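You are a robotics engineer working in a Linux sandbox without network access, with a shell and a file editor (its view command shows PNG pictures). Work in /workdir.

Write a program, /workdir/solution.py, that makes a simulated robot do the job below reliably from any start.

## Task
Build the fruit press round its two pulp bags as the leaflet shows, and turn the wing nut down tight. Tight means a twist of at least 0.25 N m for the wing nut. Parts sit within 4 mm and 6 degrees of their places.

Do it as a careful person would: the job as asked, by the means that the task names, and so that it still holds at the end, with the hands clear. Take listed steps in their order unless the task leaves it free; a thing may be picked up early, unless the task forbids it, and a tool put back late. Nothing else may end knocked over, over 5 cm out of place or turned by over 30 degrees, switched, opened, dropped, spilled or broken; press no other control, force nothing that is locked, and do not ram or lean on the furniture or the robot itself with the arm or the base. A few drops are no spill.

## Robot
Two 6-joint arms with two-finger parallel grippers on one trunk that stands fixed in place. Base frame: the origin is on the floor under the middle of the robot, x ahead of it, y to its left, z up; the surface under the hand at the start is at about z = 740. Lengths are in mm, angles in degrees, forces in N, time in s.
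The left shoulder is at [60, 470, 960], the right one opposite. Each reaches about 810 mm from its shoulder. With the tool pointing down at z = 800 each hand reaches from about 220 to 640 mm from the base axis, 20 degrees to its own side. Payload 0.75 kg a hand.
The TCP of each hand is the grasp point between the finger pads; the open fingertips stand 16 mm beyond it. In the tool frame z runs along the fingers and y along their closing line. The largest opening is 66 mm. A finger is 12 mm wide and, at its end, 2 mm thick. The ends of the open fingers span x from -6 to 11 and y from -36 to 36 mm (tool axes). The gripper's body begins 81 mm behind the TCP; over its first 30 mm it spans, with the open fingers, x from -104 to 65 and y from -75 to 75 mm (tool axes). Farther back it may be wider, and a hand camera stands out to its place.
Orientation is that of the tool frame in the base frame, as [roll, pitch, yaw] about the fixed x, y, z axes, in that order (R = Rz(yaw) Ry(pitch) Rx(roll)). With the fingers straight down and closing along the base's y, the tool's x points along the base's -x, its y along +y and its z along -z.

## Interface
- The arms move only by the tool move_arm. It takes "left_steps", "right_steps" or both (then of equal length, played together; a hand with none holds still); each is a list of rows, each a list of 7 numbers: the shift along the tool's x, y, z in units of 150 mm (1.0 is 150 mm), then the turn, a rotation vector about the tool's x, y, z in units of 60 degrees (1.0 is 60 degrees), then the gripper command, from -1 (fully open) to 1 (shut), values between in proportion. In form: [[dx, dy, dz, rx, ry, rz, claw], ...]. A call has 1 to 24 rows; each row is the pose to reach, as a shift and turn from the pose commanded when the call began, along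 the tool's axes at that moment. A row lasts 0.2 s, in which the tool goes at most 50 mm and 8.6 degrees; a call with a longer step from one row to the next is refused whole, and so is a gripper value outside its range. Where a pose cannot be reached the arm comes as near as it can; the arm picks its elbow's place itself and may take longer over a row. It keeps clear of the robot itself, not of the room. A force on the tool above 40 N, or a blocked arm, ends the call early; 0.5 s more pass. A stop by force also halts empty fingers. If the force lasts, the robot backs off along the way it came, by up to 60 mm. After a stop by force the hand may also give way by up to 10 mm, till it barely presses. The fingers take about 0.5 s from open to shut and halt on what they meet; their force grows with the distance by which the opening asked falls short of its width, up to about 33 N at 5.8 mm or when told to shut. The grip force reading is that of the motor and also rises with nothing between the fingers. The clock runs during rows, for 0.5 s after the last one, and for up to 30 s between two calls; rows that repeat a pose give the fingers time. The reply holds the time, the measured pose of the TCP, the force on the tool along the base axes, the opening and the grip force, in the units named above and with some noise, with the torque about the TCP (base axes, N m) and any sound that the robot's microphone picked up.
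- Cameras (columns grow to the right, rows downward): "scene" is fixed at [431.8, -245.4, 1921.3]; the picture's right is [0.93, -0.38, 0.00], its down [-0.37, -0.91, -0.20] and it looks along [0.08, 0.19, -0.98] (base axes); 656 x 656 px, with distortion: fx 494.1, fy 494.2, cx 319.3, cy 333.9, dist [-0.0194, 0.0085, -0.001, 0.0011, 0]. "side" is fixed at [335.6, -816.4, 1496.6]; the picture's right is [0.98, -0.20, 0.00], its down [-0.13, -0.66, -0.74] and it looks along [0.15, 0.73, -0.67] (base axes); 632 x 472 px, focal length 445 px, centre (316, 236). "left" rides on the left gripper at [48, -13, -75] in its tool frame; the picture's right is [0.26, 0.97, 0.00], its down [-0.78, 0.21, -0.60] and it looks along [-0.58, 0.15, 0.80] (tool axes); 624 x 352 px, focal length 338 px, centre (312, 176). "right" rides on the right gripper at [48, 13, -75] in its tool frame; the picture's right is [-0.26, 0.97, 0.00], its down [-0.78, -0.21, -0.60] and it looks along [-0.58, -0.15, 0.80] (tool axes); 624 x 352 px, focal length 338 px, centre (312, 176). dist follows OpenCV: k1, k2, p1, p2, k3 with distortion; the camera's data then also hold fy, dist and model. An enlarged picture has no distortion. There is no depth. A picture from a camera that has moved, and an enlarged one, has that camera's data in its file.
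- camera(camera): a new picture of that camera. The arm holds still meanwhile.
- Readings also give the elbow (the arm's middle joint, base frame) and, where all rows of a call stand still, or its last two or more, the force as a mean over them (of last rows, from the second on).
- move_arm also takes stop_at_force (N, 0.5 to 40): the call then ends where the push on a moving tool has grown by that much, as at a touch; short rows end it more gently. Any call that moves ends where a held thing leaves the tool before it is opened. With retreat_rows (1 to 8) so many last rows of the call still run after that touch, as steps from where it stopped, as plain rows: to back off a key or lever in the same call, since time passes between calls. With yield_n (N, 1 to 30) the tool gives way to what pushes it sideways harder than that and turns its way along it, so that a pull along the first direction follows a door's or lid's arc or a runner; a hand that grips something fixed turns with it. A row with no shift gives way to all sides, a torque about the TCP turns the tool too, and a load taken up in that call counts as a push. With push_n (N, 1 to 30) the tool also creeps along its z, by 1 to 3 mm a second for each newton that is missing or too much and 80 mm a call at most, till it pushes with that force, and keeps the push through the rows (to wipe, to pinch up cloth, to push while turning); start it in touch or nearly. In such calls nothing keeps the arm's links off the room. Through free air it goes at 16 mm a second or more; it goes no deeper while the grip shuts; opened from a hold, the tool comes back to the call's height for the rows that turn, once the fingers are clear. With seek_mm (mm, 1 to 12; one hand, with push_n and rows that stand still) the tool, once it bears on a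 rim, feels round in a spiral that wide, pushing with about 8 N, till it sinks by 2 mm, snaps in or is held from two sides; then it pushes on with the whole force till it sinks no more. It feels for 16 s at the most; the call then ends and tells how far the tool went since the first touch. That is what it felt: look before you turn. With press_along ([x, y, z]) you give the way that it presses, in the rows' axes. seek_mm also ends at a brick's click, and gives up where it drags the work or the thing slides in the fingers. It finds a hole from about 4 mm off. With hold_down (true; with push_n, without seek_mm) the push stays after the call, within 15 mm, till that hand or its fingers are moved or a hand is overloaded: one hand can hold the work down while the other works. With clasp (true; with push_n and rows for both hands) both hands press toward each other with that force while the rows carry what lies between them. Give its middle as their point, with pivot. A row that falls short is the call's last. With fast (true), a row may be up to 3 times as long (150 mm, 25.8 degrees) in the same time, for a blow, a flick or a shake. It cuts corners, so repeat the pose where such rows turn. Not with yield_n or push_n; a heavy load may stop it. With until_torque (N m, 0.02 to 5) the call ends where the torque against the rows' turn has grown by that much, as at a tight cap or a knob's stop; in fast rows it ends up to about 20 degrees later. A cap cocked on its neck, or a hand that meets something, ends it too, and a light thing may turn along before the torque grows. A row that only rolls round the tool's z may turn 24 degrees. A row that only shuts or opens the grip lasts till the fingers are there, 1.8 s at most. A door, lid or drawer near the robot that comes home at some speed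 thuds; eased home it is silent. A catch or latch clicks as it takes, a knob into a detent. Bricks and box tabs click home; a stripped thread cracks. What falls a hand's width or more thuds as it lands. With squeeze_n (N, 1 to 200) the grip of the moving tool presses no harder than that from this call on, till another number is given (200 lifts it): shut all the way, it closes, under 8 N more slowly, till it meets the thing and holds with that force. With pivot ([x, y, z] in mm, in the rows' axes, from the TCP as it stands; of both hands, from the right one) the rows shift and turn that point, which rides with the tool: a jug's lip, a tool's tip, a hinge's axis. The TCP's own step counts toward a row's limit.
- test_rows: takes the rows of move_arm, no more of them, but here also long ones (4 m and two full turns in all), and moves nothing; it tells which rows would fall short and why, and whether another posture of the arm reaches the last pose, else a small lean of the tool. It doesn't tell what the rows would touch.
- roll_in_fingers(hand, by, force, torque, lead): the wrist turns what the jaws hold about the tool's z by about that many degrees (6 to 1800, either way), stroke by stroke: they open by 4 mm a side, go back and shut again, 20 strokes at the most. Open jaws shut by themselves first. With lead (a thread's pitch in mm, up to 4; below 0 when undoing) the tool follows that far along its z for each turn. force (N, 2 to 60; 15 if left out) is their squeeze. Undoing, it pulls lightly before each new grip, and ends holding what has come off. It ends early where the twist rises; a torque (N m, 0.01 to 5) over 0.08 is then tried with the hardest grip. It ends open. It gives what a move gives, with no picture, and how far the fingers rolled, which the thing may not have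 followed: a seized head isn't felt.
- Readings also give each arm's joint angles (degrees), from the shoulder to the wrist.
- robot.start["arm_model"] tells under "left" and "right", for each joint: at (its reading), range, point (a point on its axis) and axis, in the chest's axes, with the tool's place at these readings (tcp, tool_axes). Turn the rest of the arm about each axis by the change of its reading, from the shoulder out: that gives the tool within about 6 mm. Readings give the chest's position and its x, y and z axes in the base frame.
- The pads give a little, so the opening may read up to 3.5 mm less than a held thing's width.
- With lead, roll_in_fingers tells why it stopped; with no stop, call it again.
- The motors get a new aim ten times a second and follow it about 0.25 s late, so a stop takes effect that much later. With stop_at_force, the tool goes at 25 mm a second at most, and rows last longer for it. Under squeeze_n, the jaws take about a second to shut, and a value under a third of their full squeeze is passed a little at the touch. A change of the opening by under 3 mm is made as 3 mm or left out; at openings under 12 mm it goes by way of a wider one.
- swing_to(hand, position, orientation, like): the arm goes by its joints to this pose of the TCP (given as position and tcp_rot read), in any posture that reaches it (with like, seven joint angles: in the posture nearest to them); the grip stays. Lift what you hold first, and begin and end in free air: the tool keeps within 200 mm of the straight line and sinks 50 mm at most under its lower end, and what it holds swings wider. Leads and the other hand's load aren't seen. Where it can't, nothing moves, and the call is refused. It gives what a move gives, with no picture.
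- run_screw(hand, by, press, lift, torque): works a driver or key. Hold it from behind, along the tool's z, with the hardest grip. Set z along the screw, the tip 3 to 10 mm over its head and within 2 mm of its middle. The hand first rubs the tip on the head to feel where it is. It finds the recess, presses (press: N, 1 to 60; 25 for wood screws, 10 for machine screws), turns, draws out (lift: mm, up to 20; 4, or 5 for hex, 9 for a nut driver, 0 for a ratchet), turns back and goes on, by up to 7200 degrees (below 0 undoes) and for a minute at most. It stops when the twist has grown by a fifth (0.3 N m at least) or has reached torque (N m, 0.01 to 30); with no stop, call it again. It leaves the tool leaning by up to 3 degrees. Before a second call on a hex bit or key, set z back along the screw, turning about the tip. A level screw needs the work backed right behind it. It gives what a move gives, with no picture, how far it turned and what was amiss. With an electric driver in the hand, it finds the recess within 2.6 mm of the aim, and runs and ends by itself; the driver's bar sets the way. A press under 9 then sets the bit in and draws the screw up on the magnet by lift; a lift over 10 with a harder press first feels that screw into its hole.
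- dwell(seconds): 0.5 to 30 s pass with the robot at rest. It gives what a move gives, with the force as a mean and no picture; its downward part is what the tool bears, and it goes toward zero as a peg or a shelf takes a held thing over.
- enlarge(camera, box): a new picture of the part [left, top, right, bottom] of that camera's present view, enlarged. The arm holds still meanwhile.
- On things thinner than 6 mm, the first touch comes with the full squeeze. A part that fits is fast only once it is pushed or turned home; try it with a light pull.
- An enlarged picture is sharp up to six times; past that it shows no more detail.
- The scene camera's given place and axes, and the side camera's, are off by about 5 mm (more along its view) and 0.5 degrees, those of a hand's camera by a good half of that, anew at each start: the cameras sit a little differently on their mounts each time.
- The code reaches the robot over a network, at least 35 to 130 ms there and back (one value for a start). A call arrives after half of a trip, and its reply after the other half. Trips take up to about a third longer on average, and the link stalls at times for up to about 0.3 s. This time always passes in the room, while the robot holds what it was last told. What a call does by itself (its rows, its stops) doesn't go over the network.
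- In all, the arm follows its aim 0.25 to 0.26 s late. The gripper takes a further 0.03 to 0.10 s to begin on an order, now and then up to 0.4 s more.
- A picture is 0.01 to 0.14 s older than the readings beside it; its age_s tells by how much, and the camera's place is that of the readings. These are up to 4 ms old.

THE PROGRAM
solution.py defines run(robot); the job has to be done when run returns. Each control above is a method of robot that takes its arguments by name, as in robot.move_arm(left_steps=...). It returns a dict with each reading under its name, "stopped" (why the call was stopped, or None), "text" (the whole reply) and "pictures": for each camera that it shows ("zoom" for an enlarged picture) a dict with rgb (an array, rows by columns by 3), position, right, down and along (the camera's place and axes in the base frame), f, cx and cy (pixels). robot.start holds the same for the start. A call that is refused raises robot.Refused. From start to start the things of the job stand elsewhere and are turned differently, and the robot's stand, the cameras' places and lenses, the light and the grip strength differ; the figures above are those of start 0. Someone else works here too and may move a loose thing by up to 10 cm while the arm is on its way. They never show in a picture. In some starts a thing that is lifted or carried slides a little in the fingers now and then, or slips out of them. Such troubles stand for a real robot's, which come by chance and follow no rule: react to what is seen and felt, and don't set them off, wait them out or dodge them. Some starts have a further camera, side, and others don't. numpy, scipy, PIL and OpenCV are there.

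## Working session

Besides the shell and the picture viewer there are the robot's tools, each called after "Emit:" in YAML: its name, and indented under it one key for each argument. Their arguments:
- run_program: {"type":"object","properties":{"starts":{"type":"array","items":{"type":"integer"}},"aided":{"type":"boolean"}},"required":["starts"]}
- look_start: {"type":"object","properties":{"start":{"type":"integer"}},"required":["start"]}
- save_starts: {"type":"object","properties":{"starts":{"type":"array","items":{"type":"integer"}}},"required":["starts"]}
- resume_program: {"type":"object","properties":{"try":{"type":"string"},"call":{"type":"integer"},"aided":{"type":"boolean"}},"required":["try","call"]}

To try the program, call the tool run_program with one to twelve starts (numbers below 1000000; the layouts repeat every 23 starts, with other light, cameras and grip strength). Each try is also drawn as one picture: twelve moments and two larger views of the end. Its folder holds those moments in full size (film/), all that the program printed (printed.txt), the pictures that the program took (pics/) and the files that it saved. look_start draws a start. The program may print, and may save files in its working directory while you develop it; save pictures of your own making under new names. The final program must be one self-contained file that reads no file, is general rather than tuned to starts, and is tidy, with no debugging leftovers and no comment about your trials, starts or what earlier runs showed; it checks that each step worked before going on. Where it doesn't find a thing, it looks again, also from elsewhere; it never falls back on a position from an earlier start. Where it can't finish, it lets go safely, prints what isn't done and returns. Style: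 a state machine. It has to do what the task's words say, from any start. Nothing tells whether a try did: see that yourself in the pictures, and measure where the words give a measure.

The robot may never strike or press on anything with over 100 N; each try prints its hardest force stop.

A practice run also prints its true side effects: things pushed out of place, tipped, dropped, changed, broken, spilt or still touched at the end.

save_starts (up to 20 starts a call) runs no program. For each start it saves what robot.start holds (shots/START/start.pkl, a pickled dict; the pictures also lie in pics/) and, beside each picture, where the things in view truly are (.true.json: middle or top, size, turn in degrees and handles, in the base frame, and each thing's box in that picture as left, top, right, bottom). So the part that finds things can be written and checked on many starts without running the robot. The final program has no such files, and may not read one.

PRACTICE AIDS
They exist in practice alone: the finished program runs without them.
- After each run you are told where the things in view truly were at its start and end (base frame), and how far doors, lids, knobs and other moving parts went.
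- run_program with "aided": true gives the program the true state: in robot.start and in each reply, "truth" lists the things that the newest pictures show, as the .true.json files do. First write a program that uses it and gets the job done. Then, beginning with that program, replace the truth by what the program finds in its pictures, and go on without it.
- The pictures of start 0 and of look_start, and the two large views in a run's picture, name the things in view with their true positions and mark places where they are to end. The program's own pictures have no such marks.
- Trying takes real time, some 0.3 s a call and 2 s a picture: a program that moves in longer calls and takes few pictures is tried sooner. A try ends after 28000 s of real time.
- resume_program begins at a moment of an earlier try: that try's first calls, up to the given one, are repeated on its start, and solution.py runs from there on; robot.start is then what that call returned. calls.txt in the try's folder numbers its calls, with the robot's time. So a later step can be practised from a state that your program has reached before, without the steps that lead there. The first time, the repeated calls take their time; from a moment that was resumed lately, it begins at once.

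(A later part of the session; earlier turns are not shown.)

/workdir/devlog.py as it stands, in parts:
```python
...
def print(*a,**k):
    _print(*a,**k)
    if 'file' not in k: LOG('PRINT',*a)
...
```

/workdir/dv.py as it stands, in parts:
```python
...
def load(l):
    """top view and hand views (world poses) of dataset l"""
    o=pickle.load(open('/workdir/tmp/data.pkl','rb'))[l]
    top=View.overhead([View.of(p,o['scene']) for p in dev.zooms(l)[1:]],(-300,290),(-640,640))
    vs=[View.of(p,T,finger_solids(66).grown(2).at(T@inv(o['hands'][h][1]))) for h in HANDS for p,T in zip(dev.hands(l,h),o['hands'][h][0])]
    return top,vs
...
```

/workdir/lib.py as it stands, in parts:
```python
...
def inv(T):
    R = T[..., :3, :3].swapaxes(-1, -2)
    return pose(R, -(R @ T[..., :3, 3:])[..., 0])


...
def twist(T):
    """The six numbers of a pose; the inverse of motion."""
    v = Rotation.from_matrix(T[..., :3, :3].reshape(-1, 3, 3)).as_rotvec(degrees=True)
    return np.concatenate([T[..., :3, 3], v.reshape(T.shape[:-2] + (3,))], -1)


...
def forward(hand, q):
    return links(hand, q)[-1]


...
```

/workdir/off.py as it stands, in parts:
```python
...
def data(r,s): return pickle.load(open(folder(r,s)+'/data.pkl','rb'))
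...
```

Emit:
run_program:
  starts: [32,47,55,56,73,51,60,61,40,48,72,44]

```text
start 32: the program ran to its end; ended at 901 s after 658 calls; force stops 0; side effects: none; picture: runs/024_start32/film.png
truly, at the start (base frame, mm): spindle sleeve middle [355.0, -175.0, 792.0], turned -90.0 degrees; stave middle [598.0, 493.0, 745.0], turned -173.0 degrees; stave middle [398.0, 447.0, 745.0], turned 78.0 degrees; stave middle [435.0, 197.0, 776.0], turned 141.0 degrees; stave middle [538.0, 396.0, 812.0], turned 147.0 degrees; stave middle [357.0, 86.0, 757.0], turned 171.0 degrees; stave middle [639.0, 386.0, 756.0], turned 180.0 degrees; stave middle [485.0, 364.0, 757.0], turned -144.0 degrees; stave middle [521.0, 116.0, 757.0], turned 171.0 degrees; stave middle [565.0, 326.0, 812.0], turned 0.0 degrees; stave middle [409.0, 357.0, 757.0], turned 175.0 degrees; top hoop middle [395.0, 230.0, 761.0], turned -90.0 degrees; pulp bag middle [672.0, -156.0, 763.0], turned -32.0 degrees; half-round board middle [510.0, -215.0, 763.0], turned -90.0 degrees; press block middle [570.0, -286.0, 764.0], turned 100.0 degrees; pulp bag middle [604.0, -439.0, 795.0], turned 96.0 degrees
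truly, at the end (base frame, mm): spindle sleeve middle [355.0, -175.0, 792.0], turned -90.0 degrees; stave middle [598.0, 493.0, 745.0], turned -173.0 degrees; stave middle [398.0, 447.0, 745.0], turned 78.0 degrees; stave middle [435.0, 197.0, 776.0], turned 141.0 degrees; stave middle [538.0, 396.0, 812.0], turned 147.0 degrees; stave middle [357.0, 86.0, 757.0], turned 177.0 degrees; stave middle [639.0, 386.0, 756.0], turned 180.0 degrees; stave middle [485.0, 364.0, 757.0], turned -137.0 degrees; stave middle [521.0, 116.0, 757.0], turned 177.0 degrees; stave middle [565.0, 326.0, 812.0], turned 0.0 degrees; stave middle [408.0, 357.0, 757.0], turned -179.0 degrees; top hoop middle [395.0, 230.0, 761.0], turned -90.0 degrees; pulp bag middle [677.0, -100.0, 761.0], turned -42.0 degrees; half-round board middle [510.0, -215.0, 763.0], turned -90.0 degrees; press block middle [570.0, -286.0, 764.0], turned 100.0 degrees; pulp bag middle [554.0, -18.0, 861.0], turned -90.0 degrees
CHECK: the bag does not sit right
NUDGE: a pose is out of the right arm's reach
NUDGE: a pose is out of the right arm's reach
cut off
time 901 calls 658 pics 230 cpu 98

start 47: the program ran to its end; ended at 2201 s after 1610 calls; force stops 3, the hardest at 40 N; side effects: none; picture: runs/024_start47/film.png
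truly, at the start (base frame, mm): spindle sleeve middle [405.0, -125.0, 792.0], turned -90.0 degrees; stave middle [633.0, 531.0, 745.0], turned -12.0 degrees; stave middle [419.0, 357.0, 812.0], turned -45.0 degrees; stave middle [637.0, 383.0, 802.0], turned 0.0 degrees; stave middle [381.0, 76.0, 757.0], turned 46.0 degrees; stave middle [490.0, 400.0, 767.0], turned -177.0 degrees; stave middle [681.0, 326.0, 757.0], turned 178.0 degrees; stave middle [679.0, 174.0, 757.0], turned -166.0 degrees; stave middle [379.0, 348.0, 757.0], turned -21.0 degrees; stave middle [585.0, 431.0, 757.0], turned 174.0 degrees; stave middle [496.0, 429.0, 757.0], turned 2.0 degrees; top hoop middle [444.0, 234.0, 761.0], turned -179.0 degrees; pulp bag middle [677.0, -175.0, 795.0], turned 139.0 degrees; half-round board middle [560.0, -165.0, 763.0], turned -90.0 degrees; press block middle [694.0, -264.0, 762.0], turned -159.0 degrees; pulp bag middle [540.0, -446.0, 760.0], turned -134.0 degrees
truly, at the end (base frame, mm): spindle sleeve middle [570.0, 29.0, 858.0], turned 82.0 degrees; stave middle [536.0, -17.0, 852.0], turned -126.0 degrees; stave middle [625.0, 48.0, 852.0], turned -162.0 degrees; stave middle [570.0, -28.0, 852.0], turned 90.0 degrees; stave middle [604.0, 77.0, 852.0], turned -126.0 degrees; stave middle [626.0, 12.0, 852.0], turned 162.0 degrees; stave middle [515.0, 48.0, 852.0], turned -18.0 degrees; stave middle [515.0, 12.0, 852.0], turned 18.0 degrees; stave middle [604.0, -17.0, 852.0], turned 126.0 degrees; stave middle [536.0, 77.0, 852.0], turned -54.0 degrees; stave middle [570.0, 88.0, 852.0], turned -90.0 degrees; top hoop middle [569.0, 31.0, 905.0], turned -83.0 degrees; pulp bag middle [603.0, 27.0, 861.0], turned 87.0 degrees; half-round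 board middle [569.0, 61.0, 915.0], turned -1.0 degrees; press block middle [550.0, 31.0, 938.0], turned -91.0 degrees; pulp bag middle [538.0, 27.0, 861.0], turned -86.0 degrees
PICK: the stave is not where it was
PICK: the stave is not where it was
PICK: the stave is not where it was
HAND_OVER: the right arm stopped: stopped in row 3 (right hand): the force on the tool passed its limit at 40 N (the readings are from after the stop); the commanded pose is now the measured one
EXAMINE: the right arm stopped: stopped in row 4 (right hand): the force on the tool passed its limit at 40 N (the readings are from after the stop); the commanded pose is now the measured one
HAND_OVER: the right arm stopped: stopped in row 4 (right hand): the force on the tool passed its limit at 40 N (the readings are from after the stop); the commanded pose is now the measured one
cut off
time 2201 calls 1608 pics 608 cpu 265

start 55: the program ran to its end; ended at 2204 s after 1711 calls; force stops 0; side effects: none; picture: runs/024_start55/film.png
truly, at the start (base frame, mm): spindle sleeve middle [355.0, -175.0, 792.0], turned -90.0 degrees; stave middle [598.0, 493.0, 745.0], turned -173.0 degrees; stave middle [398.0, 447.0, 745.0], turned 78.0 degrees; stave middle [435.0, 197.0, 776.0], turned 141.0 degrees; stave middle [538.0, 396.0, 812.0], turned 147.0 degrees; stave middle [357.0, 86.0, 757.0], turned 171.0 degrees; stave middle [638.0, 386.0, 756.0], turned -180.0 degrees; stave middle [485.0, 364.0, 757.0], turned -144.0 degrees; stave middle [521.0, 116.0, 757.0], turned 171.0 degrees; stave middle [565.0, 326.0, 812.0], turned 0.0 degrees; stave middle [408.0, 357.0, 757.0], turned 175.0 degrees; top hoop middle [395.0, 230.0, 761.0], turned -90.0 degrees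; pulp bag middle [672.0, -156.0, 763.0], turned -32.0 degrees; half-round board middle [510.0, -215.0, 763.0], turned -90.0 degrees; press block middle [570.0, -286.0, 764.0], turned 100.0 degrees; pulp bag middle [604.0, -439.0, 795.0], turned 96.0 degrees
truly, at the end (base frame, mm): spindle sleeve middle [519.0, -20.0, 858.0], turned 76.0 degrees; stave middle [465.0, -38.0, 852.0], turned -162.0 degrees; stave middle [466.0, -3.0, 852.0], turned 162.0 degrees; stave middle [520.0, -78.0, 852.0], turned -90.0 degrees; stave middle [575.0, -2.0, 852.0], turned 18.0 degrees; stave middle [486.0, -67.0, 852.0], turned 54.0 degrees; stave middle [554.0, -67.0, 852.0], turned -54.0 degrees; stave middle [520.0, 38.0, 852.0], turned -90.0 degrees; stave middle [575.0, -38.0, 852.0], turned 162.0 degrees; stave middle [554.0, 27.0, 852.0], turned 54.0 degrees; stave middle [486.0, 27.0, 852.0], turned -54.0 degrees; top hoop middle [523.0, -21.0, 906.0], turned 141.0 degrees; pulp bag middle [689.0, -119.0, 760.0], turned -37.0 degrees; half-round board middle [510.0, -215.0, 763.0], turned -90.0 degrees; press block middle [570.0, -286.0, 764.0], turned 100.0 degrees; pulp bag middle [552.0, -21.0, 861.0], turned -90.0 degrees
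PICK: the sleeve is not where it was
PUT: the stave does not go into its place
PUT: the stave does not go into its place
PICK: the left arm stopped: stopped in row 6 (left hand): the held thing left the tool; the commanded pose is now the measured one
PICK: the stave is not where it was
PICK: the left arm stopped: stopped in row 5 (left hand): the held thing left the tool; the commanded pose is now the measured one
NUDGE: a pose is out of the right arm's reach
NUDGE: a pose is out of the right arm's reach
cut off
time 2204 calls 1708 pics 640 cpu 199

start 56: the program ran to its end; ended at 1988 s after 1474 calls; force stops 0; side effects: none; picture: runs/024_start56/film.png
truly, at the start (base frame, mm): spindle sleeve middle [355.0, -175.0, 792.0], turned -90.0 degrees; stave middle [410.0, 370.0, 757.0], turned -150.0 degrees; stave middle [378.0, 114.0, 757.0], turned 174.0 degrees; stave middle [332.0, 9.0, 757.0], turned -10.0 degrees; stave middle [480.0, 233.0, 812.0], turned -29.0 degrees; stave middle [487.0, 122.0, 757.0], turned 174.0 degrees; stave middle [528.0, 471.0, 745.0], turned 4.0 degrees; stave middle [683.0, 153.0, 752.0], turned 180.0 degrees; stave middle [709.0, 340.0, 745.0], turned -61.0 degrees; stave middle [643.0, 418.0, 752.0], turned -108.0 degrees; stave middle [483.0, 332.0, 757.0], turned 174.0 degrees; top hoop middle [350.0, 227.0, 761.0], turned 13.0 degrees; pulp bag middle [583.0, -280.0, 795.0], turned 82.0 degrees; half-round board middle [510.0, -215.0, 763.0], turned -90.0 degrees; press block middle [438.0, -232.0, 764.0], turned 104.0 degrees; pulp bag middle [552.0, -513.0, 760.0], turned 176.0 degrees
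truly, at the end (base frame, mm): spindle sleeve middle [492.0, -31.0, 858.0], turned 21.0 degrees; stave middle [478.0, 25.0, 852.0], turned -75.0 degrees; stave middle [507.0, -87.0, 852.0], turned -75.0 degrees; stave middle [541.0, 0.0, 852.0], turned 33.0 degrees; stave middle [550.0, -34.0, 852.0], turned 177.0 degrees; stave middle [537.0, -68.0, 852.0], turned -39.0 degrees; stave middle [513.0, 23.0, 852.0], turned 69.0 degrees; stave middle [443.0, -62.0, 852.0], turned 33.0 degrees; stave middle [448.0, 5.0, 852.0], turned -39.0 degrees; stave middle [435.0, -28.0, 852.0], turned 177.0 degrees; stave middle [471.0, -85.0, 852.0], turned -111.0 degrees; top hoop middle [492.0, -30.0, 905.0], turned 54.0 degrees; pulp bag middle [523.0, -44.0, 861.0], turned 69.0 degrees; half-round board middle [504.0, -3.0, 915.0], turned -24.0 degrees; press block middle [472.0, -22.0, 938.0], turned 68.0 degrees; pulp bag middle [466.0, -17.0, 861.0], turned 66.0 degrees
PICK: the nut is not where it was
The press is built and the wing nut is tight.
time 1988 calls 1471 pics 546 cpu 149

start 73: the program ran to its end; ended at 1726 s after 1321 calls; force stops 0; side effects: none; picture: runs/024_start73/film.png
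truly, at the start (base frame, mm): spindle sleeve middle [355.0, -175.0, 792.0], turned -90.0 degrees; stave middle [601.0, 107.0, 757.0], turned -175.0 degrees; stave middle [296.0, 111.0, 752.0], turned 0.0 degrees; stave middle [525.0, 217.0, 812.0], turned -111.0 degrees; stave middle [432.0, 168.0, 757.0], turned 174.0 degrees; stave middle [340.0, 135.0, 757.0], turned 174.0 degrees; stave middle [696.0, 422.0, 745.0], turned -63.0 degrees; stave middle [644.0, 86.0, 800.0], turned 174.0 degrees; stave middle [584.0, 422.0, 755.0], turned 90.0 degrees; stave middle [561.0, 150.0, 812.0], turned -22.0 degrees; stave middle [708.0, 298.0, 745.0], turned 161.0 degrees; top hoop middle [388.0, 308.0, 761.0], turned -124.0 degrees; pulp bag middle [624.0, -213.0, 795.0], turned 114.0 degrees; half-round board middle [325.0, -51.0, 763.0], turned -165.0 degrees; press block middle [322.0, -119.0, 764.0], turned -173.0 degrees; pulp bag middle [696.0, -335.0, 760.0], turned 99.0 degrees
truly, at the end (base frame, mm): spindle sleeve middle [520.0, -20.0, 858.0], turned 82.0 degrees; stave middle [465.0, -2.0, 852.0], turned -18.0 degrees; stave middle [286.0, 112.0, 745.0], turned 1.0 degrees; stave middle [554.0, 27.0, 852.0], turned -126.0 degrees; stave middle [520.0, -78.0, 852.0], turned 90.0 degrees; stave middle [520.0, 38.0, 852.0], turned -90.0 degrees; stave middle [486.0, 27.0, 852.0], turned -54.0 degrees; stave middle [575.0, -38.0, 852.0], turned 163.0 degrees; stave middle [554.0, -67.0, 852.0], turned 126.0 degrees; stave middle [575.0, -2.0, 852.0], turned 18.0 degrees; stave middle [486.0, -67.0, 852.0], turned 54.0 degrees; top hoop middle [388.0, 308.0, 761.0], turned -124.0 degrees; pulp bag middle [624.0, -213.0, 795.0], turned 114.0 degrees;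 half-round board middle [325.0, -51.0, 763.0], turned -165.0 degrees; press block middle [322.0, -119.0, 764.0], turned -173.0 degrees; pulp bag middle [696.0, -335.0, 760.0], turned 99.0 degrees
PICK: the left arm stopped: stopped in row 3 (left hand): the held thing left the tool; the commanded pose is now the measured one
PICK: the right hand meets something on its way to the stave
PICK: the left hand meets something on its way to the stave
PICK: the right hand meets something on its way to the stave
CHOOSE: no stave can be taken
CHOOSE: no stave can be taken
CHOOSE: no stave can be taken
CHOOSE: no stave can be taken
CHOOSE: no stave can be taken
CHOOSE: no stave can be taken
CHOOSE: no stave can be taken
CHOOSE: no stave can be taken
CHOOSE: no stave can be taken
CHOOSE: no stave can be taken
CHOOSE: no stave can be taken
Not done: fit the stave, fit the hoop, fit the bag, fit the bag, fit the board, fit the board, fit the block, fit the block, fit the plate, fit the nut, tighten the wing nut
time 1726 calls 1318 pics 516 cpu 260

start 51: the program ran to its end; ended at 1289 s after 983 calls; force stops 1, the hardest at 40 N; side effects: none; picture: runs/024_start51/film.png
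truly, at the start (base frame, mm): spindle sleeve middle [405.0, -225.0, 792.0], turned -90.0 degrees; stave middle [532.0, 369.0, 755.0], turned -90.0 degrees; stave middle [633.0, 406.0, 757.0], turned -90.0 degrees; stave middle [575.0, 323.0, 757.0], turned 130.0 degrees; stave middle [448.0, 278.0, 757.0], turned -156.0 degrees; stave middle [374.0, -9.0, 757.0], turned 13.0 degrees; stave middle [580.0, 147.0, 781.0], turned -94.0 degrees; stave middle [446.0, 359.0, 757.0], turned -90.0 degrees; stave middle [394.0, 56.0, 757.0], turned 14.0 degrees; stave middle [656.0, 358.0, 758.0], turned -90.0 degrees; stave middle [525.0, 65.0, 757.0], turned 171.0 degrees; top hoop middle [445.0, 180.0, 761.0], turned -90.0 degrees; pulp bag middle [662.0, -282.0, 795.0], turned 5.0 degrees; half-round board middle [560.0, -265.0, 763.0], turned -90.0 degrees; press block middle [496.0, -232.0, 764.0], turned 99.0 degrees; pulp bag middle [699.0, -444.0, 793.0], turned 30.0 degrees
truly, at the end (base frame, mm): spindle sleeve middle [570.0, -70.0, 858.0], turned 162.0 degrees; stave middle [515.0, -52.0, 852.0], turned -18.0 degrees; stave middle [570.0, -12.0, 852.0], turned -90.0 degrees; stave middle [536.0, -117.0, 852.0], turned -126.0 degrees; stave middle [536.0, -23.0, 852.0], turned -54.0 degrees; stave middle [626.0, -52.0, 852.0], turned 18.0 degrees; stave middle [604.0, -117.0, 852.0], turned 126.0 degrees; stave middle [625.0, -88.0, 852.0], turned 162.0 degrees; stave middle [604.0, -23.0, 852.0], turned 54.0 degrees; stave middle [570.0, -128.0, 852.0], turned -90.0 degrees; stave middle [515.0, -88.0, 852.0], turned 18.0 degrees; top hoop middle [448.0, 256.0, 761.0], turned -30.0 degrees; pulp bag middle [662.0, -282.0, 795.0], turned 5.0 degrees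; half-round board middle [560.0, -265.0, 763.0], turned -90.0 degrees; press block middle [496.0, -232.0, 764.0], turned 99.0 degrees; pulp bag middle [699.0, -444.0, 793.0], turned 30.0 degrees
PICK: the sleeve lies otherwise than it seemed
PUT: the stave does not go into its place
PICK: the stave is not where it was
PUT: a pose is out of the left arm's reach
PUT: the right arm did not get where it was sent
EXAMINE: the right arm did not get where it was sent
SURVEY: the right arm did not get where it was sent
SURVEY: the right arm did not get where it was sent
SURVEY: the right arm has no way back
SURVEY: the right arm has no way back
SURVEY: the right arm has no way back
SURVEY: the right arm has no way back
SURVEY: the right arm has no way back
SURVEY: the right arm has no way back
SURVEY: the right arm has no way back
SURVEY: the right arm has no way back
SURVEY: the right arm has no way back
FINISH: the right arm has no way back
Not done: fit the hoop, fit the bag, fit the bag, fit the board, fit the board, fit the block, fit the block, fit the plate, fit the nut, tighten the wing nut
time 1289 calls 980 pics 347 cpu 129

start 60: the program ran to its end; ended at 1946 s after 1461 calls; force stops 0; side effects: none; picture: runs/024_start60/film.png
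truly, at the start (base frame, mm): spindle sleeve middle [355.0, -75.0, 792.0], turned -90.0 degrees; stave middle [559.0, 543.0, 753.0], turned -90.0 degrees; stave middle [332.0, 288.0, 757.0], turned 5.0 degrees; stave middle [427.0, 345.0, 764.0], turned 131.0 degrees; stave middle [721.0, 349.0, 745.0], turned 86.0 degrees; stave middle [363.0, 21.0, 757.0], turned 167.0 degrees; stave middle [462.0, 330.0, 757.0], turned -43.0 degrees; stave middle [654.0, 428.0, 745.0], turned -151.0 degrees; stave middle [475.0, 260.0, 771.0], turned -152.0 degrees; stave middle [634.0, 229.0, 757.0], turned 177.0 degrees; stave middle [340.0, 202.0, 757.0], turned 27.0 degrees; top hoop middle [337.0, 396.0, 761.0], turned -9.0 degrees; pulp bag middle [629.0, -164.0, 795.0], turned 146.0 degrees; half-round board middle [510.0, -115.0, 763.0], turned -90.0 degrees; press block middle [402.0, -204.0, 764.0], turned 168.0 degrees; pulp bag middle [631.0, -291.0, 795.0], turned -17.0 degrees
truly, at the end (base frame, mm): spindle sleeve middle [520.0, 80.0, 858.0], turned -128.0 degrees; stave middle [576.0, 62.0, 852.0], turned -18.0 degrees; stave middle [520.0, 22.0, 852.0], turned -90.0 degrees; stave middle [520.0, 138.0, 852.0], turned 90.0 degrees; stave middle [486.0, 34.0, 852.0], turned -126.0 degrees; stave middle [554.0, 127.0, 852.0], turned 54.0 degrees; stave middle [486.0, 126.0, 852.0], turned -54.0 degrees; stave middle [466.0, 62.0, 852.0], turned 18.0 degrees; stave middle [576.0, 98.0, 852.0], turned -162.0 degrees; stave middle [466.0, 98.0, 852.0], turned -18.0 degrees; stave middle [554.0, 34.0, 852.0], turned 126.0 degrees; top hoop middle [523.0, 80.0, 906.0], turned 13.0 degrees; pulp bag middle [549.0, 78.0, 861.0], turned 91.0 degrees; half-round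 board middle [510.0, -115.0, 763.0], turned -90.0 degrees; press block middle [402.0, -204.0, 764.0], turned 168.0 degrees; pulp bag middle [803.0, -202.0, 760.0], turned -49.0 degrees
PICK: the right arm stopped: stopped in row 7 (right hand): the held thing left the tool; the commanded pose is now the measured one
PUT: the right arm stopped: stopped in row 6 (right hand): the held thing left the tool; the commanded pose is now the measured one
CHECK: the bag does not sit right
CHOOSE: no bag can be taken
CHOOSE: no bag can be taken
CHOOSE: no bag can be taken
CHOOSE: no bag can be taken
CHOOSE: no bag can be taken
CHOOSE: no bag can be taken
CHOOSE: no bag can be taken
CHOOSE: no bag can be taken
CHOOSE: no bag can be taken
CHOOSE: no bag can be taken
CHOOSE: no bag can be taken
Not done: fit the bag, fit the board, fit the board, fit the block, fit the block, fit the plate, fit the nut, tighten the wing nut
time 1946 calls 1461 pics 574 cpu 224

start 61: the program ran to its end; ended at 2201 s after 1771 calls; force stops 0; side effects: press block0 is still touched; picture: runs/024_start61/film.png
truly, at the start (base frame, mm): spindle sleeve middle [355.0, -175.0, 792.0], turned -90.0 degrees; stave middle [530.0, 332.0, 781.0], turned -78.0 degrees; stave middle [456.0, 430.0, 759.0], turned 143.0 degrees; stave middle [705.0, 341.0, 745.0], turned -136.0 degrees; stave middle [540.0, 111.0, 757.0], turned 172.0 degrees; stave middle [482.0, 208.0, 767.0], turned -13.0 degrees; stave middle [476.0, 230.0, 757.0], turned 165.0 degrees; stave middle [651.0, 160.0, 751.0], turned 177.0 degrees; stave middle [450.0, 340.0, 757.0], turned -42.0 degrees; stave middle [512.0, 492.0, 745.0], turned 171.0 degrees; stave middle [622.0, 213.0, 812.0], turned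 -56.0 degrees; top hoop middle [344.0, 222.0, 761.0], turned -105.0 degrees; pulp bag middle [446.0, -257.0, 795.0], turned 102.0 degrees; half-round board middle [510.0, -215.0, 763.0], turned -90.0 degrees; press block middle [337.0, -122.0, 764.0], turned 26.0 degrees; pulp bag middle [634.0, -380.0, 795.0], turned -112.0 degrees
truly, at the end (base frame, mm): spindle sleeve middle [521.0, -20.0, 858.0], turned 160.0 degrees; stave middle [576.0, -38.0, 852.0], turned -18.0 degrees; stave middle [554.0, 27.0, 852.0], turned 54.0 degrees; stave middle [521.0, -78.0, 852.0], turned -90.0 degrees; stave middle [465.0, -2.0, 852.0], turned -18.0 degrees; stave middle [486.0, 27.0, 852.0], turned 126.0 degrees; stave middle [486.0, -67.0, 852.0], turned -126.0 degrees; stave middle [465.0, -38.0, 852.0], turned 18.0 degrees; stave middle [554.0, -67.0, 852.0], turned 126.0 degrees; stave middle [520.0, 38.0, 852.0], turned 90.0 degrees; stave middle [576.0, -2.0, 852.0], turned -162.0 degrees; top hoop middle [521.0, -21.0, 905.0], turned 84.0 degrees; pulp bag middle [492.0, -21.0, 861.0], turned 89.0 degrees; half-round board middle [521.0, -50.0, 915.0], turned -180.0 degrees; press block middle [333.0, -66.0, 1002.0], turned 5.0 degrees; pulp bag middle [554.0, -20.0, 861.0], turned -89.0 degrees
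PICK: the stave lies otherwise than it seemed
PICK: the stave is not where it was
PUT: the hoop does not go into its place
PUT: the hoop does not go into its place
PUT: the hoop does not go into its place
PUT: the right arm stopped: stopped in row 6 (right hand): the held thing left the tool; the commanded pose is now the measured one
CHECK: the block is not in its place
PICK: the right arm stopped: stopped in row 5 (right hand): the held thing left the tool; the commanded pose is now the measured one
cut off
time 2201 calls 1768 pics 625 cpu 243

start 40: the program ran to its end; ended at 1030 s after 779 calls; force stops 0; side effects: none; picture: runs/024_start40/film.png
truly, at the start (base frame, mm): spindle sleeve middle [355.0, -175.0, 792.0], turned -90.0 degrees; stave middle [545.0, 312.0, 812.0], turned -104.0 degrees; stave middle [348.0, 58.0, 757.0], turned 171.0 degrees; stave middle [530.0, 247.0, 781.0], turned -56.0 degrees; stave middle [400.0, 177.0, 776.0], turned -86.0 degrees; stave middle [641.0, 206.0, 754.0], turned -180.0 degrees; stave middle [476.0, 120.0, 757.0], turned 171.0 degrees; stave middle [620.0, 420.0, 755.0], turned -90.0 degrees; stave middle [455.0, 331.0, 757.0], turned 171.0 degrees; stave middle [336.0, 106.0, 757.0], turned 133.0 degrees; stave middle [644.0, 368.0, 800.0], turned -5.0 degrees; top hoop middle [395.0, 230.0, 761.0], turned -90.0 degrees; pulp bag middle [647.0, -193.0, 793.0], turned 11.0 degrees; half-round board middle [518.0, -248.0, 763.0], turned 84.0 degrees; press block middle [340.0, -107.0, 764.0], turned -52.0 degrees; pulp bag middle [620.0, -342.0, 795.0], turned 175.0 degrees
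truly, at the end (base frame, mm): spindle sleeve middle [519.0, -20.0, 858.0], turned 169.0 degrees; stave middle [575.0, -2.0, 852.0], turned -162.0 degrees; stave middle [554.0, 27.0, 852.0], turned 54.0 degrees; stave middle [554.0, -67.0, 852.0], turned -54.0 degrees; stave middle [575.0, -38.0, 852.0], turned -19.0 degrees; stave middle [644.0, 208.0, 752.0], turned -180.0 degrees; stave middle [469.0, 118.0, 757.0], turned 171.0 degrees; stave middle [486.0, -67.0, 852.0], turned 54.0 degrees; stave middle [520.0, 38.0, 852.0], turned -90.0 degrees; stave middle [520.0, -78.0, 852.0], turned 90.0 degrees; stave middle [486.0, 27.0, 852.0], turned -54.0 degrees; top hoop middle [395.0, 230.0, 761.0], turned -90.0 degrees; pulp bag middle [647.0, -193.0, 793.0], turned 11.0 degrees; half-round board middle [518.0, -248.0, 763.0], turned 84.0 degrees; press block middle [340.0, -107.0, 764.0], turned -52.0 degrees; pulp bag middle [620.0, -342.0, 795.0], turned 175.0 degrees
PICK: the stave is not where it was
PICK: the left hand did not get hold of the stave
SURVEY: the left arm did not get where it was sent
SURVEY: the left arm did not get where it was sent
SURVEY: the left arm did not get where it was sent
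SURVEY: the left arm did not get where it was sent
SURVEY: the left arm did not get where it was sent
SURVEY: the left arm did not get where it was sent
SURVEY: the left arm did not get where it was sent
SURVEY: the left arm did not get where it was sent
SURVEY: the left arm did not get where it was sent
SURVEY: the left arm did not get where it was sent
FINISH: the left arm did not get where it was sent
Not done: fit the stave, fit the stave, fit the hoop, fit the bag, fit the bag, fit the board, fit the board, fit the block, fit the block, fit the plate, fit the nut, tighten the wing nut
time 1030 calls 777 pics 296 cpu 181

start 48: the program ran to its end; ended at 2000 s after 1477 calls; force stops 0; side effects: none; picture: runs/024_start48/film.png
truly, at the start (base frame, mm): spindle sleeve middle [355.0, -175.0, 792.0], turned -90.0 degrees; stave middle [625.0, 398.0, 757.0], turned -146.0 degrees; stave middle [507.0, 401.0, 812.0], turned -157.0 degrees; stave middle [594.0, 446.0, 752.0], turned 90.0 degrees; stave middle [508.0, 113.0, 757.0], turned 168.0 degrees; stave middle [363.0, 22.0, 757.0], turned 168.0 degrees; stave middle [718.0, 302.0, 745.0], turned -109.0 degrees; stave middle [351.0, 327.0, 757.0], turned -47.0 degrees; stave middle [694.0, 188.0, 745.0], turned 119.0 degrees; stave middle [585.0, 328.0, 801.0], turned 180.0 degrees; stave middle [430.0, 378.0, 757.0], turned -106.0 degrees; top hoop middle [387.0, 208.0, 761.0], turned -160.0 degrees; pulp bag middle [648.0, -275.0, 793.0], turned 31.0 degrees; half-round board middle [458.0, -199.0, 763.0], turned 41.0 degrees; press block middle [322.0, -213.0, 764.0], turned -173.0 degrees; pulp bag middle [335.0, -281.0, 795.0], turned 161.0 degrees
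truly, at the end (base frame, mm): spindle sleeve middle [521.0, -20.0, 858.0], turned 143.0 degrees; stave middle [486.0, -66.0, 852.0], turned -127.0 degrees; stave middle [575.0, -2.0, 852.0], turned -162.0 degrees; stave middle [520.0, -78.0, 852.0], turned 90.0 degrees; stave middle [576.0, -38.0, 852.0], turned 162.0 degrees; stave middle [554.0, 27.0, 852.0], turned 54.0 degrees; stave middle [466.0, -2.0, 852.0], turned -18.0 degrees; stave middle [486.0, 27.0, 852.0], turned -54.0 degrees; stave middle [466.0, -38.0, 852.0], turned -162.0 degrees; stave middle [520.0, 38.0, 852.0], turned 90.0 degrees; stave middle [555.0, -68.0, 852.0], turned 126.0 degrees; top hoop middle [523.0, -20.0, 906.0], turned -105.0 degrees; pulp bag middle [491.0, -15.0, 861.0], turned 84.0 degrees; half-round board middle [522.0, 8.0, 915.0], turned -1.0 degrees; press block middle [543.0, -20.0, 938.0], turned 89.0 degrees; pulp bag middle [551.0, -21.0, 861.0], turned 89.0 degrees
PUT: the stave does not show clearly in the hand
PUT: the stave does not go into its place
The press is built and the wing nut is tight.
time 2000 calls 1474 pics 536 cpu 157

start 72: the program ran to its end; ended at 2018 s after 1549 calls; force stops 3, the hardest at 40 N; side effects: none; picture: runs/024_start72/film.png
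truly, at the start (base frame, mm): spindle sleeve middle [355.0, -75.0, 792.0], turned -90.0 degrees; stave middle [685.0, 263.0, 751.0], turned -180.0 degrees; stave middle [559.0, 264.0, 781.0], turned 145.0 degrees; stave middle [600.0, 472.0, 757.0], turned 176.0 degrees; stave middle [332.0, 161.0, 757.0], turned -23.0 degrees; stave middle [427.0, 433.0, 757.0], turned 169.0 degrees; stave middle [535.0, 592.0, 745.0], turned 10.0 degrees; stave middle [462.0, 538.0, 753.0], turned 90.0 degrees; stave middle [690.0, 329.0, 751.0], turned 0.0 degrees; stave middle [523.0, 464.0, 812.0], turned -55.0 degrees; stave middle [334.0, 99.0, 757.0], turned -27.0 degrees; top hoop middle [347.0, 305.0, 761.0], turned -31.0 degrees; pulp bag middle [647.0, -117.0, 793.0], turned 167.0 degrees; half-round board middle [497.0, -101.0, 763.0], turned 103.0 degrees; press block middle [645.0, -240.0, 762.0], turned 8.0 degrees; pulp bag middle [554.0, -287.0, 795.0], turned -91.0 degrees
truly, at the end (base frame, mm): spindle sleeve middle [520.0, 80.0, 858.0], turned -80.0 degrees; stave middle [486.0, 33.0, 852.0], turned -126.0 degrees; stave middle [575.0, 98.0, 852.0], turned 18.0 degrees; stave middle [520.0, 22.0, 852.0], turned -90.0 degrees; stave middle [465.0, 98.0, 852.0], turned -18.0 degrees; stave middle [520.0, 138.0, 852.0], turned 90.0 degrees; stave middle [486.0, 127.0, 852.0], turned 126.0 degrees; stave middle [554.0, 127.0, 852.0], turned 54.0 degrees; stave middle [554.0, 33.0, 852.0], turned -54.0 degrees; stave middle [575.0, 62.0, 852.0], turned -18.0 degrees; stave middle [465.0, 62.0, 852.0], turned -162.0 degrees; top hoop middle [519.0, 81.0, 905.0], turned 8.0 degrees; pulp bag middle [490.0, 79.0, 861.0], turned 91.0 degrees; half-round board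 middle [522.0, 109.0, 915.0], turned 179.0 degrees; press block middle [544.0, 80.0, 938.0], turned 88.0 degrees; pulp bag middle [551.0, 80.0, 861.0], turned 89.0 degrees
PUT: the left arm stopped: stopped in row 13 (left hand): the held thing left the tool; the commanded pose is now the measured one
CHECK: the stave is not in its place
HAND_OVER: the right arm stopped: stopped in row 4 (right hand): the force on the tool passed its limit at 40 N (the readings are from after the stop); the commanded pose is now the measured one
EXAMINE: the right arm stopped: stopped in row 4 (right hand): the force on the tool passed its limit at 40 N (the readings are from after the stop); the commanded pose is now the measured one
HAND_OVER: the right arm stopped: stopped in row 4 (right hand): the force on the tool passed its limit at 40 N (the readings are from after the stop); the commanded pose is now the measured one
PICK: the right arm stopped: stopped in row 5 (right hand): the held thing left the tool; the commanded pose is now the measured one
The press is built and the wing nut is tight.
time 2018 calls 1546 pics 565 cpu 152

start 44: the program ran to its end; ended at 1735 s after 1381 calls; force stops 0; side effects: press hoop on the floor; picture: runs/024_start44/film.png
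truly, at the start (base frame, mm): spindle sleeve middle [355.0, -75.0, 792.0], turned -90.0 degrees; stave middle [429.0, 218.0, 757.0], turned 170.0 degrees; stave middle [720.0, 425.0, 745.0], turned -71.0 degrees; stave middle [362.0, 201.0, 757.0], turned 170.0 degrees; stave middle [327.0, 63.0, 757.0], turned 8.0 degrees; stave middle [551.0, 554.0, 752.0], turned -90.0 degrees; stave middle [729.0, 288.0, 745.0], turned -46.0 degrees; stave middle [657.0, 469.0, 756.0], turned 0.0 degrees; stave middle [600.0, 525.0, 754.0], turned -90.0 degrees; stave middle [483.0, 238.0, 757.0], turned 170.0 degrees; stave middle [467.0, 491.0, 757.0], turned -95.0 degrees; top hoop middle [384.0, 366.0, 761.0], turned -120.0 degrees; pulp bag middle [626.0, -125.0, 795.0], turned -63.0 degrees; half-round board middle [492.0, -116.0, 763.0], turned -179.0 degrees; press block middle [339.0, -19.0, 764.0], turned -33.0 degrees; pulp bag middle [628.0, -268.0, 795.0], turned -75.0 degrees
truly, at the end (base frame, mm): spindle sleeve middle [520.0, 80.0, 858.0], turned -135.0 degrees; stave middle [486.0, 33.0, 852.0], turned -126.0 degrees; stave middle [465.0, 98.0, 852.0], turned -18.0 degrees; stave middle [554.0, 127.0, 852.0], turned 54.0 degrees; stave middle [575.0, 62.0, 852.0], turned 161.0 degrees; stave middle [520.0, 22.0, 852.0], turned 90.0 degrees; stave middle [465.0, 62.0, 852.0], turned -162.0 degrees; stave middle [554.0, 33.0, 852.0], turned 126.0 degrees; stave middle [486.0, 127.0, 852.0], turned -54.0 degrees; stave middle [575.0, 98.0, 852.0], turned 18.0 degrees; stave middle [520.0, 138.0, 852.0], turned -90.0 degrees; top hoop middle [746.0, 1407.0, 72.0], turned -179.0 degrees; pulp bag middle [626.0, -125.0, 795.0], turned -63.0 degrees; half-round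 board middle [492.0, -116.0, 763.0], turned -179.0 degrees; press block middle [339.0, -19.0, 764.0], turned -33.0 degrees; pulp bag middle [628.0, -268.0, 795.0], turned -75.0 degrees
PUT: the stave has moved in the hand
PUT: the stave does not go into its place
EXAMINE: the hoop does not show clearly in the hand
PUT: the hoop does not show clearly in the hand
HAND_OVER: the hoop is not where it was
PICK: the hoop is not where it was
CHOOSE: no hoop is in view
CHOOSE: no hoop is in view
CHOOSE: no hoop is in view
CHOOSE: no hoop is in view
CHOOSE: no hoop is in view
CHOOSE: no hoop is in view
CHOOSE: no hoop is in view
CHOOSE: no hoop is in view
CHOOSE: no hoop is in view
CHOOSE: no hoop is in view
Not done: fit the hoop, fit the bag, fit the bag, fit the board, fit the board, fit the block, fit the block, fit the plate, fit the nut, tighten the wing nut
time 1736 calls 1378 pics 535 cpu 191
```

```bash
cd /workdir; grep -n "did not get where" runs/024_start40/log.txt | head -2; ./lg 24 40 | grep -B22 -A14 -m1 "did not get where" | grep -v "cam \|pan q" | cut -c1-210
```

```text
804:981s c728 u179 PRINT SURVEY: the left arm did not get where it was sent
831:1013s c760 u181 PRINT SURVEY: the left arm did not get where it was sent
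946s c713 survey pla[-169,-210,759]q86 nut[-152,-420,765]q80 bag[99,-323,797]q75 blo[-180,-87,765]q79 bag[127,-173,795]q73 hoo[-125,250,762]q73 boa[-2,-228,764]q73 boa[-24,-347,763]q72 blo[-182,-288,765]q83 sta
946s c713 cal left [-0.3 0.2 -0.1 2.6 0.2 -2.2] [-1.3 1.7 -5.5 0.2 -0.1 -0 ]
946s c713 cal right [0 0.4 -0.1 -0.3 -0.1 -2 ] [3.6 0.4 -2.2 0.1 -0.1 -0.1]
946s c713 CHOOSE stave 
946s c713 PICK stave take stave[124 227 756] left w30 pad[3 0 -53] dir[0.14,-0.17,-0.98] q[19 62 43 5 63 -73] way[-10 12 68] then right score -10.5 skew 0
959s c714 jaws l 40 -> 40.0 force 0.0
963s c715 swing l [18 53 49 5 68 -73] 1 err [0.1 -0.2 -0.3 0.2 -0 -0.2]
964s c716 glide l 4mm miss [1.2 1.1 2.7] F [1 -1 1] open 40.0
964s c717 fit96 close_in stave q0.58 views [279] d [-0.6 0.8 -1.4 0.4 -0.5 -0 ] at [123 228.2 754.9]
966s c718 glide l 35mm miss [1.1 -0.2 4.1] F [-10 4 2] open 40.0
966s c719 fit97 close_in stave q0.64 views [279,280] d [-0.5 -0.1 -2.9 0 0.3 0 ] at [123.1 227.3 753.3]
967s c720 glide l 4mm miss [0.9 -0.9 2.2] F [-14 4 1] open 40.0
969s c721 glide l 32mm miss [2.9 -0.6 5.9] F [-13 5 6] open 40.0
970s c722 glide l 1mm miss [3.5 -0.8 5.8] F [8 -2 8] open 40.0
971s c723 glide l 0mm miss [3.3 -0.8 5.7] F [11 -3 10] open 39.8
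972s c724 jaws l 0 -> 11.3 force 32.4
972s c724 PRINT PICK: the left hand did not get hold of the stave
972s c724 RECOVER stave 
975s c726 jaws l 21 -> 20.9 force 0.0
977s c727 glide l 68mm miss [-6.2 1.7 -5.6] F [13 -5 -4] open 20.9
977s c727 SURVEY stave 
981s c728 q [array([-62.,-67.,129.,8.,114.,-57]),array([-1.,-61.,122.,0.,112.,-1])] ['_state','survey','g','g','survey','park','go','g','swing']
981s c728 PRINT SURVEY: the left arm did not get where it was sent
981s c728 RECOVER stave 
982s c729 SURVEY stave 
987s c739 swing l [30 13 99 57 51 34] 1 err [0.6 -1.6 5.5 3.9 -2.3 -7.6]
988s c740 glide l 4mm miss [-13.4 4.4 -13.8] F [-6 4 -1] open 20.9
990s c742 swing l [12 32 86 71 77 28] 1 err [-0.6 -0.6 2.4 -0.5 0.8 -3.7]
991s c743 glide l 8mm miss [-10.5 3.3 -7.4] F [-7 2 1] open 20.9
994s c745 swing l [48 9 107 29 37 47] 1 err [1.7 -0.2 3 0.4 -5.3 0 ]
995s c746 glide l 6mm miss [-4.3 -1.5 -12.9] F [-5 5 1] open 20.9
998s c748 swing l [14 21 101 55 88 21] 2 err [-0.7 0.1 0.9 -1.8 -0.2 -2.8]
```

```bash
cd /workdir && ./lg 24 51 | grep -B16 -A34 -m1 "out of the left arm" | grep -v "cam \|pan q" | cut -c1-210; cat src/40_arm_model.py | sed -n 1,110p
```

```text
1191s c924 swing l [43 45 36 26 60 -37] 2 err [-0.2 -1 0.3 0.3 -0 0.2]
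1192s c925 jaws r 66 -> 66.0 force 0.1
1197s c926 swing r [11 42 73 97 77 47] 1 err [0.1 0.8 -1.1 -0.1 0 0.1]
1198s c927 glide r 3mm miss [1.3 1.3 -2.1] F [11 1 -3] open 66.0
1199s c928 glide l 2mm miss [0.7 2.1 6.7] F [-12 11 -6] open 16.6
1199s c931 fit137 measure_load hoop q0.70 views [338,339,340] d [-0.2 -0.6 0.2 -0.1 -0 -0.4] at [-10.4 37.1 1045.2]
1203s c932 glide l 118mm miss [0.7 -0.1 3.9] F [-6 7 -2] open 16.6
1203s c935 fit138 measure_load hoop q0.70 views [341,342,343] d [0 0.4 0.3 0.7 -0.3 -0.4] at [2.1 -0.3 932.7]
1203s c935 STANDING OUT [-18 162 -162]
1203s c935 q [array([44.,56.,34.,28.,51.,-41]),array([12.,43.,73.,97.,77.,47])] ['_state','put','put','gather_staves','g','glide','joints']
1203s c935 PRINT PUT: a pose is out of the left arm's reach
1203s c935 RECOVER hoop 
1208s c937 glide l 65mm miss [-2.7 -0.5 -5.4] F [2 -1 -6] open 16.3
1208s c937 EXAMINE hoop 
1212s c938 swing r [0 -60 122 0 112 0] 1 err [-3.9 -0.7 0.1 0.4 0.2 -3.5]
1216s c939 swing l [24 8 107 91 65 -22] 2 err [-0.1 0.3 -1 -0.3 0.1 0.1]
1217s c940 glide l 2mm miss [2.1 -2.4 3.2] F [7 -3 -3] open 16.3
1220s c943 glide l 5mm miss [0.6 -0.2 -2.6] F [7 -4 -2] open 16.3
1220s c945 EXAMINED moved [1.1 0.5 -1.6 0.4 -2.3 1.7] pad [-60.7 -15.6 2.6]
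1220s c945 fit139 examine
1220s c945 CARRY hoop 
1220s c945 PUT hoop put [0 0 907] drop 0 q[46 58 29 23 54 -35] in[[-13.0,9.0,47.0],[-29.0,21.0,109.0]] back[-15 47 50] score -4.1
1229s c946 swing l [46 46 32 21 63 -30] 2 err [0.1 -0.4 0.5 -0.2 -0.4 0.5]
1229s c946 jaws r 66 -> 66.0 force 0.1
1234s c948 q [array([46.,45.,32.,20.,63.,-30]),array([-54.,-32.,124.,-9.,70.,-25])] ['_state','put','put','watch','go','g','swing']
1234s c948 PRINT PUT: the right arm did not get where it was sent
1234s c948 RECOVER hoop 
1235s c949 EXAMINE hoop 
1250s c955 q [array([46.,46.,32.,20.,63.,-30]),array([-169.,18.,114.,73.,75.,-175])] ['_state','examine','g','examine','park','go','g','swing']
1250s c955 PRINT EXAMINE: the right arm did not get where it was sent
1250s c955 RECOVER hoop 
1251s c956 CARRY hoop 
1251s c956 LAY_DOWN hoop 
1253s c957 REFUSED swing_to it found no way there; nothing moved
1257s c959 swing l [49 22 115 106 -34 -69] 2 err [-0.2 0.3 -0.1 -0.4 0.4 0.6]
1259s c960 glide l 71mm miss [0.4 -2.9 -2.4] F [-5 2 2] open 16.3
1261s c961 glide l* 8mm miss [1.4 -3.5 2 ] F [2 -3 3] open 16.3
1262s c962 jaws l 23 -> 22.3 force 0.1
1264s c963 glide l 70mm miss [0.8 -2.1 0.4] F [0 -1 -4] open 22.3
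1264s c963 SURVEY hoop 
1265s c964 swing_to [33 -5 0 117 69 14 -44] [33.1,-3.8,0.0,117.0,69.0,13.8,-44.4]
1271s c966 swing l [0 -60 122 0 112 0] 1 err [-1.7 -1.2 -0 0.2 0.6 -1.4]
1273s c968 q [array([-2.,-61.,122.,0.,113.,-1]),array([-165.,19.,114.,76.,73.,-175])] ['_state','survey','g','g','survey','park','go','g','swing']
1273s c968 PRINT SURVEY: the right arm did not get where it was sent
1273s c968 RECOVER hoop 


# ---------------------------------------------------------------- the arms' geometry

HANDS = ("left", "right")
SIDE = {"left": 1, "right": -1}
OTHER = {"left": "right", "right": "left"}
OFFSET, UPPER_ARM, FOREARM, HAND = 59.55, 300.0, 300.0, 199.75
LOWEST = np.array([-175, -103, 21, -177, -103, -177.0])
HIGHEST = np.array([175, 70, 177, 177, 125, 177.0])
PARKED = np.array([0, -60, 122, 0, 112, 0.0])
FULL_OPENING = 66.0
TRUNK = Solids.union([Solids.box((-250, 212), (-620, 620), (700, 866)),
                      *(Solids.prism(circle(100, 8) + (60, y), 830, 1010) for y in (-470, 470))])


def links(hand, q):
    """The frames of the six joints and of the tool, in the robot's base frame."""
    side = SIDE[hand]
    T = shift((60, 470 * side, 960))
    frames = []
    for joint, (step, axis) in enumerate((((0, 0, 0), -side * Z), ((0, 0, 0), Y), ((OFFSET, 0, UPPER_ARM), Y),
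                                          ((0, 0, 0), -side * X), ((FOREARM, 0, 0), Y), ((0, 0, 0), -side * X))):
        T = T @ pose(rot(np.multiply.outer(q[..., joint] - 90 * (joint == 2), axis)), step)
        frames.append(T)
    return frames + [T @ pose(rot(90 * Y), HAND * X)]


def forward(hand, q):
    return links(hand, q)[-1]


def axes(hand, frames):
    """The direction and a point of each joint's axis."""
    signs = (-SIDE[hand], 1, 1, -SIDE[hand], 1, -SIDE[hand])
    return (np.stack([s * T[..., :3, c] for T, s, c in zip(frames, signs, (2, 1, 1, 0, 1, 0))], -2),
            np.stack([T[..., :3, 3] for T in frames[:6]], -2))


def jacobian(hand, q):
    """Shift of the TCP and turn of the tool for one degree of each joint, along the base axes."""
    frames = links(hand, q)
    axis, point = axes(hand, frames)
    lever = np.radians(np.cross(axis, frames[-1][..., None, :3, 3] - point))
    return np.concatenate([lever, axis], -1).swapaxes(-1, -2)


def gravity(hand, q, load=0.0):
    """The torque (N m) of the links' weight and of a load (kg) at the TCP about each joint."""
    frames = links(hand, q)
    axis, point = axes(hand, frames)
    torque = np.zeros(q.shape)
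    for joint, mass, place in ((1, 0.79, (21, 0, 226)), (3, 0.73, (187, 0, 0)), (5, 0.96, (103, 0, 18)),
                               (5, load, (HAND, 0, 0))):
        lever = apply(frames[joint], np.array([place], float)) - point
        moment = lever[..., 0] * axis[..., 1] - lever[..., 1] * axis[..., 0]
        torque[..., :joint + 1] += 9.81e-3 * mass * moment[..., :joint + 1]
    return torque


def inverse(hand, T):
    """Both wrist postures (second last axis) for tool poses in the base frame; NaN beyond reach."""
    side = -SIDE[hand]
    wrist = T[..., :3, 3] - HAND * T[..., :3, 2] - (60, -470 * side, 960)
    span, upper = np.linalg.norm(wrist, axis=-1), np.hypot(OFFSET, UPPER_ARM)
    crook = np.arctan2(OFFSET, UPPER_ARM)
    waist = np.arctan2(wrist[..., 1], wrist[..., 0])
    with np.errstate(invalid="ignore"):
        shoulder = (np.arccos(wrist[..., 2] / span) - crook
                    - np.arccos((upper ** 2 + span ** 2 - FOREARM ** 2) / (2 * upper * span)))
        elbow = np.pi + crook - np.arccos((upper ** 2 + FOREARM ** 2 - span ** 2) / (2 * upper * FOREARM))
    forearm = (rot(np.multiply.outer(np.degrees(waist), Z))
               @ rot(np.multiply.outer(np.degrees(shoulder + elbow) - 90, Y)))
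    M = forearm.swapaxes(-1, -2) @ T[..., :3, :3] @ rot(-90 * Y)
    return np.degrees(np.stack([np.stack([
        side * waist, shoulder, elbow, side * np.arctan2(flip * M[..., 1, 0], -flip * M[..., 2, 0]),
        flip * np.arccos(np.clip(M[..., 0, 0], -1, 1)), side * np.arctan2(flip * M[..., 0, 1], flip * M[..., 0, 2]),
    ], -1) for flip in (1, -1)], -2))


def joints_near(hand, q, T):
    """The joint angles close to q that give the tool pose T (base frame)."""
    for _ in range(3):
        now, J = forward(hand, q), jacobian(hand, q)
        error = np.append(T[:3, 3] - now[:3, 3], twist(T @ inv(now))[3:])
        q = q + np.linalg.solve(J.T @ J + 0.002 * np.eye(6), J.T @ error)
    return q


class Calibration:
    """Where an arm truly is for its joint readings, learnt from the poses that its camera finds.

    The unknowns are the pose of the arm's base, an offset of each joint, how far the joints
    bend under weight, and the camera's seat on the hand.
    """
    SIGMAS = np.array([11, 11, 4, 0.5, 0.5, 0.9, 0.6, 0.6, 0.8, 3.5, 2.2, 4.5, 0.02, 0.03, 0.1, 0.1,
                       3, 3, 3, 0.35, 0.35, 0.35])
    SCATTER = spread([0.35] * 3 + [0.08] * 3)

    def __init__(self, hand, mount):
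        self.hand, self.base, self.given_mount = hand, np.eye(4), mount
        self.values = np.zeros(len(self.SIGMAS))
        self.covariance = spread(self.SIGMAS)
        self.sightings = []

    def placement(self, values):
        shoulder = shift((60, 470 * SIDE[self.hand], 960))
        return self.base @ shoulder @ motion(values[..., :6]) @ inv(shoulder)

    def bend(self, q, values):
```

```bash
cd /workdir && grep -n "dwell" runs/024_start40/calls.txt | head -3; sed -n 722,729p runs/024_start40/calls.txt | cut -c1-250; python - <<'EOF'
import pickle,numpy as np,sys
sys.path.insert(0,'.')
np.set_printoptions(precision=1,suppress=True,linewidth=200)
from lib import *
for s,t0,t1 in ((40,960,992),(51,1196,1236),(48,0,0)):
    D=pickle.load(open(f'runs/024_start{s}/data.pkl','rb'))['servo']
    for d in D:
        if t0<d['time']<t1: print(s,round(d['time']),d['hand'][0],d['op'],twist(inv(forward(d['hand'],d['aim']))@forward(d['hand'],d['q'])),d['q']-d['aim'])
EOF
```

```text
621:621 799.9 s dwell
725:725 972.8 s dwell
729:729 982.2 s dwell
722 969.6 s move_arm
723 970.6 s move_arm
724 971.8 s move_arm
725 972.8 s dwell
726 974.7 s move_arm
727 976.7 s move_arm
728 981.2 s move_arm
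729 982.2 s dwell
40 963 l swing [ 3.5 -5.6  8.4  1.2  0.5 -0.1] [-0.1  0.5  0.6 -0.1  0.2 -0.1]
40 964 l glide [ 0.1 -2.8  6.   0.5  0.3  0.4] [ 0.2  0.5  0.1 -0.1 -0.1 -0.3]
40 966 l glide [ 4.6 -6.5  7.7  1.6  0.4 -0.1] [-0.2  0.6  0.4  0.1  0.7 -0.2]
40 967 l glide [ 1.4 -5.9  9.   1.1  0.5 -0.1] [ 0.2  0.7  0.4 -0.2  0.1  0.2]
40 969 l glide [ 3.9 -4.1  5.1  1.3  0.3 -0.3] [-0.2  0.7 -0.3  0.1  0.9  0. ]
40 970 l glide [ 2.7 -0.9  5.1  0.5  0.3 -0.4] [-0.1  1.  -1.  -0.1  0.6  0.4]
40 971 l glide [ 0.6  2.  -0.  -0.1  0.1 -0.3] [-0.1  0.4 -0.9 -0.2  0.4  0.3]
40 977 l glide [  4.9 -15.   23.3  -1.   -0.2   0.8] [ 0.2 -1.4  8.2  0.3 -7.8 -1.4]
40 987 l swing [ 4.3 28.3  4.1  0.4 -0.6  2.7] [ 0.4 -2.6  7.9  3.8 -3.8 -8.3]
40 988 l glide [ 2.6 25.9  5.1  1.  -0.9  2.6] [ 0.4 -2.4  7.7  4.4 -4.3 -8.6]
40 990 l swing [-3.5 21.2  1.9  0.3 -0.8  2.3] [-0.4 -1.9  6.2  0.5 -2.  -6.6]
40 991 l glide [-1.8 22.   3.1  0.1 -0.2  2.5] [-0.3 -1.7  6.1  0.7 -1.5 -6.8]
51 1197 r swing [-11.5  -3.   -0.4   0.3  -0.6   0.9] [-0.   1.   0.  -0.4 -0.  -0. ]
51 1198 r glide [-24.7  -4.3   0.    0.4  -0.8   2.1] [-0.1  2.8 -0.7 -0.4  0.1  0.2]
51 1199 l glide [11.2  3.   6.2  0.3  1.2 -1.2] [-0.4  0.2  1.4  0.1 -0.1  0.2]
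51 1203 l glide [15.4  1.1  6.7  0.6  1.7 -1. ] [-0.4  0.3  1.6  0.2  0.1 -0.1]
51 1208 l glide [32.3 -1.9 24.5  1.3  3.4 -1.9] [-0.   2.2  2.1  0.1 -0.4  0.2]
51 1212 r swing [-0.8 -1.9  0.3 -0.   0.1  0.1] [-3.7  0.2  0.   0.5 -0.1 -3.3]
51 1216 l swing [-4.1 16.6  4.1 -1.6  0.2 -1.2] [ 0.1  1.8 -0.1 -0.9 -0.4  0.1]
51 1217 l glide [-3.4 15.4  3.2 -1.2  0.4 -1.7] [-0.1  1.8 -0.  -0.6  0.1  0.3]
51 1220 l glide [-12.8   9.2   3.5  -1.1  -0.8  -0.8] [ 0.1  1.4  0.5 -0.5 -0.2 -0.7]
51 1229 l swing [ 9.3 -0.3  7.8  0.2  1.3 -0.8] [ 0.   0.1  1.6 -0.2 -0.4  0.4]
```

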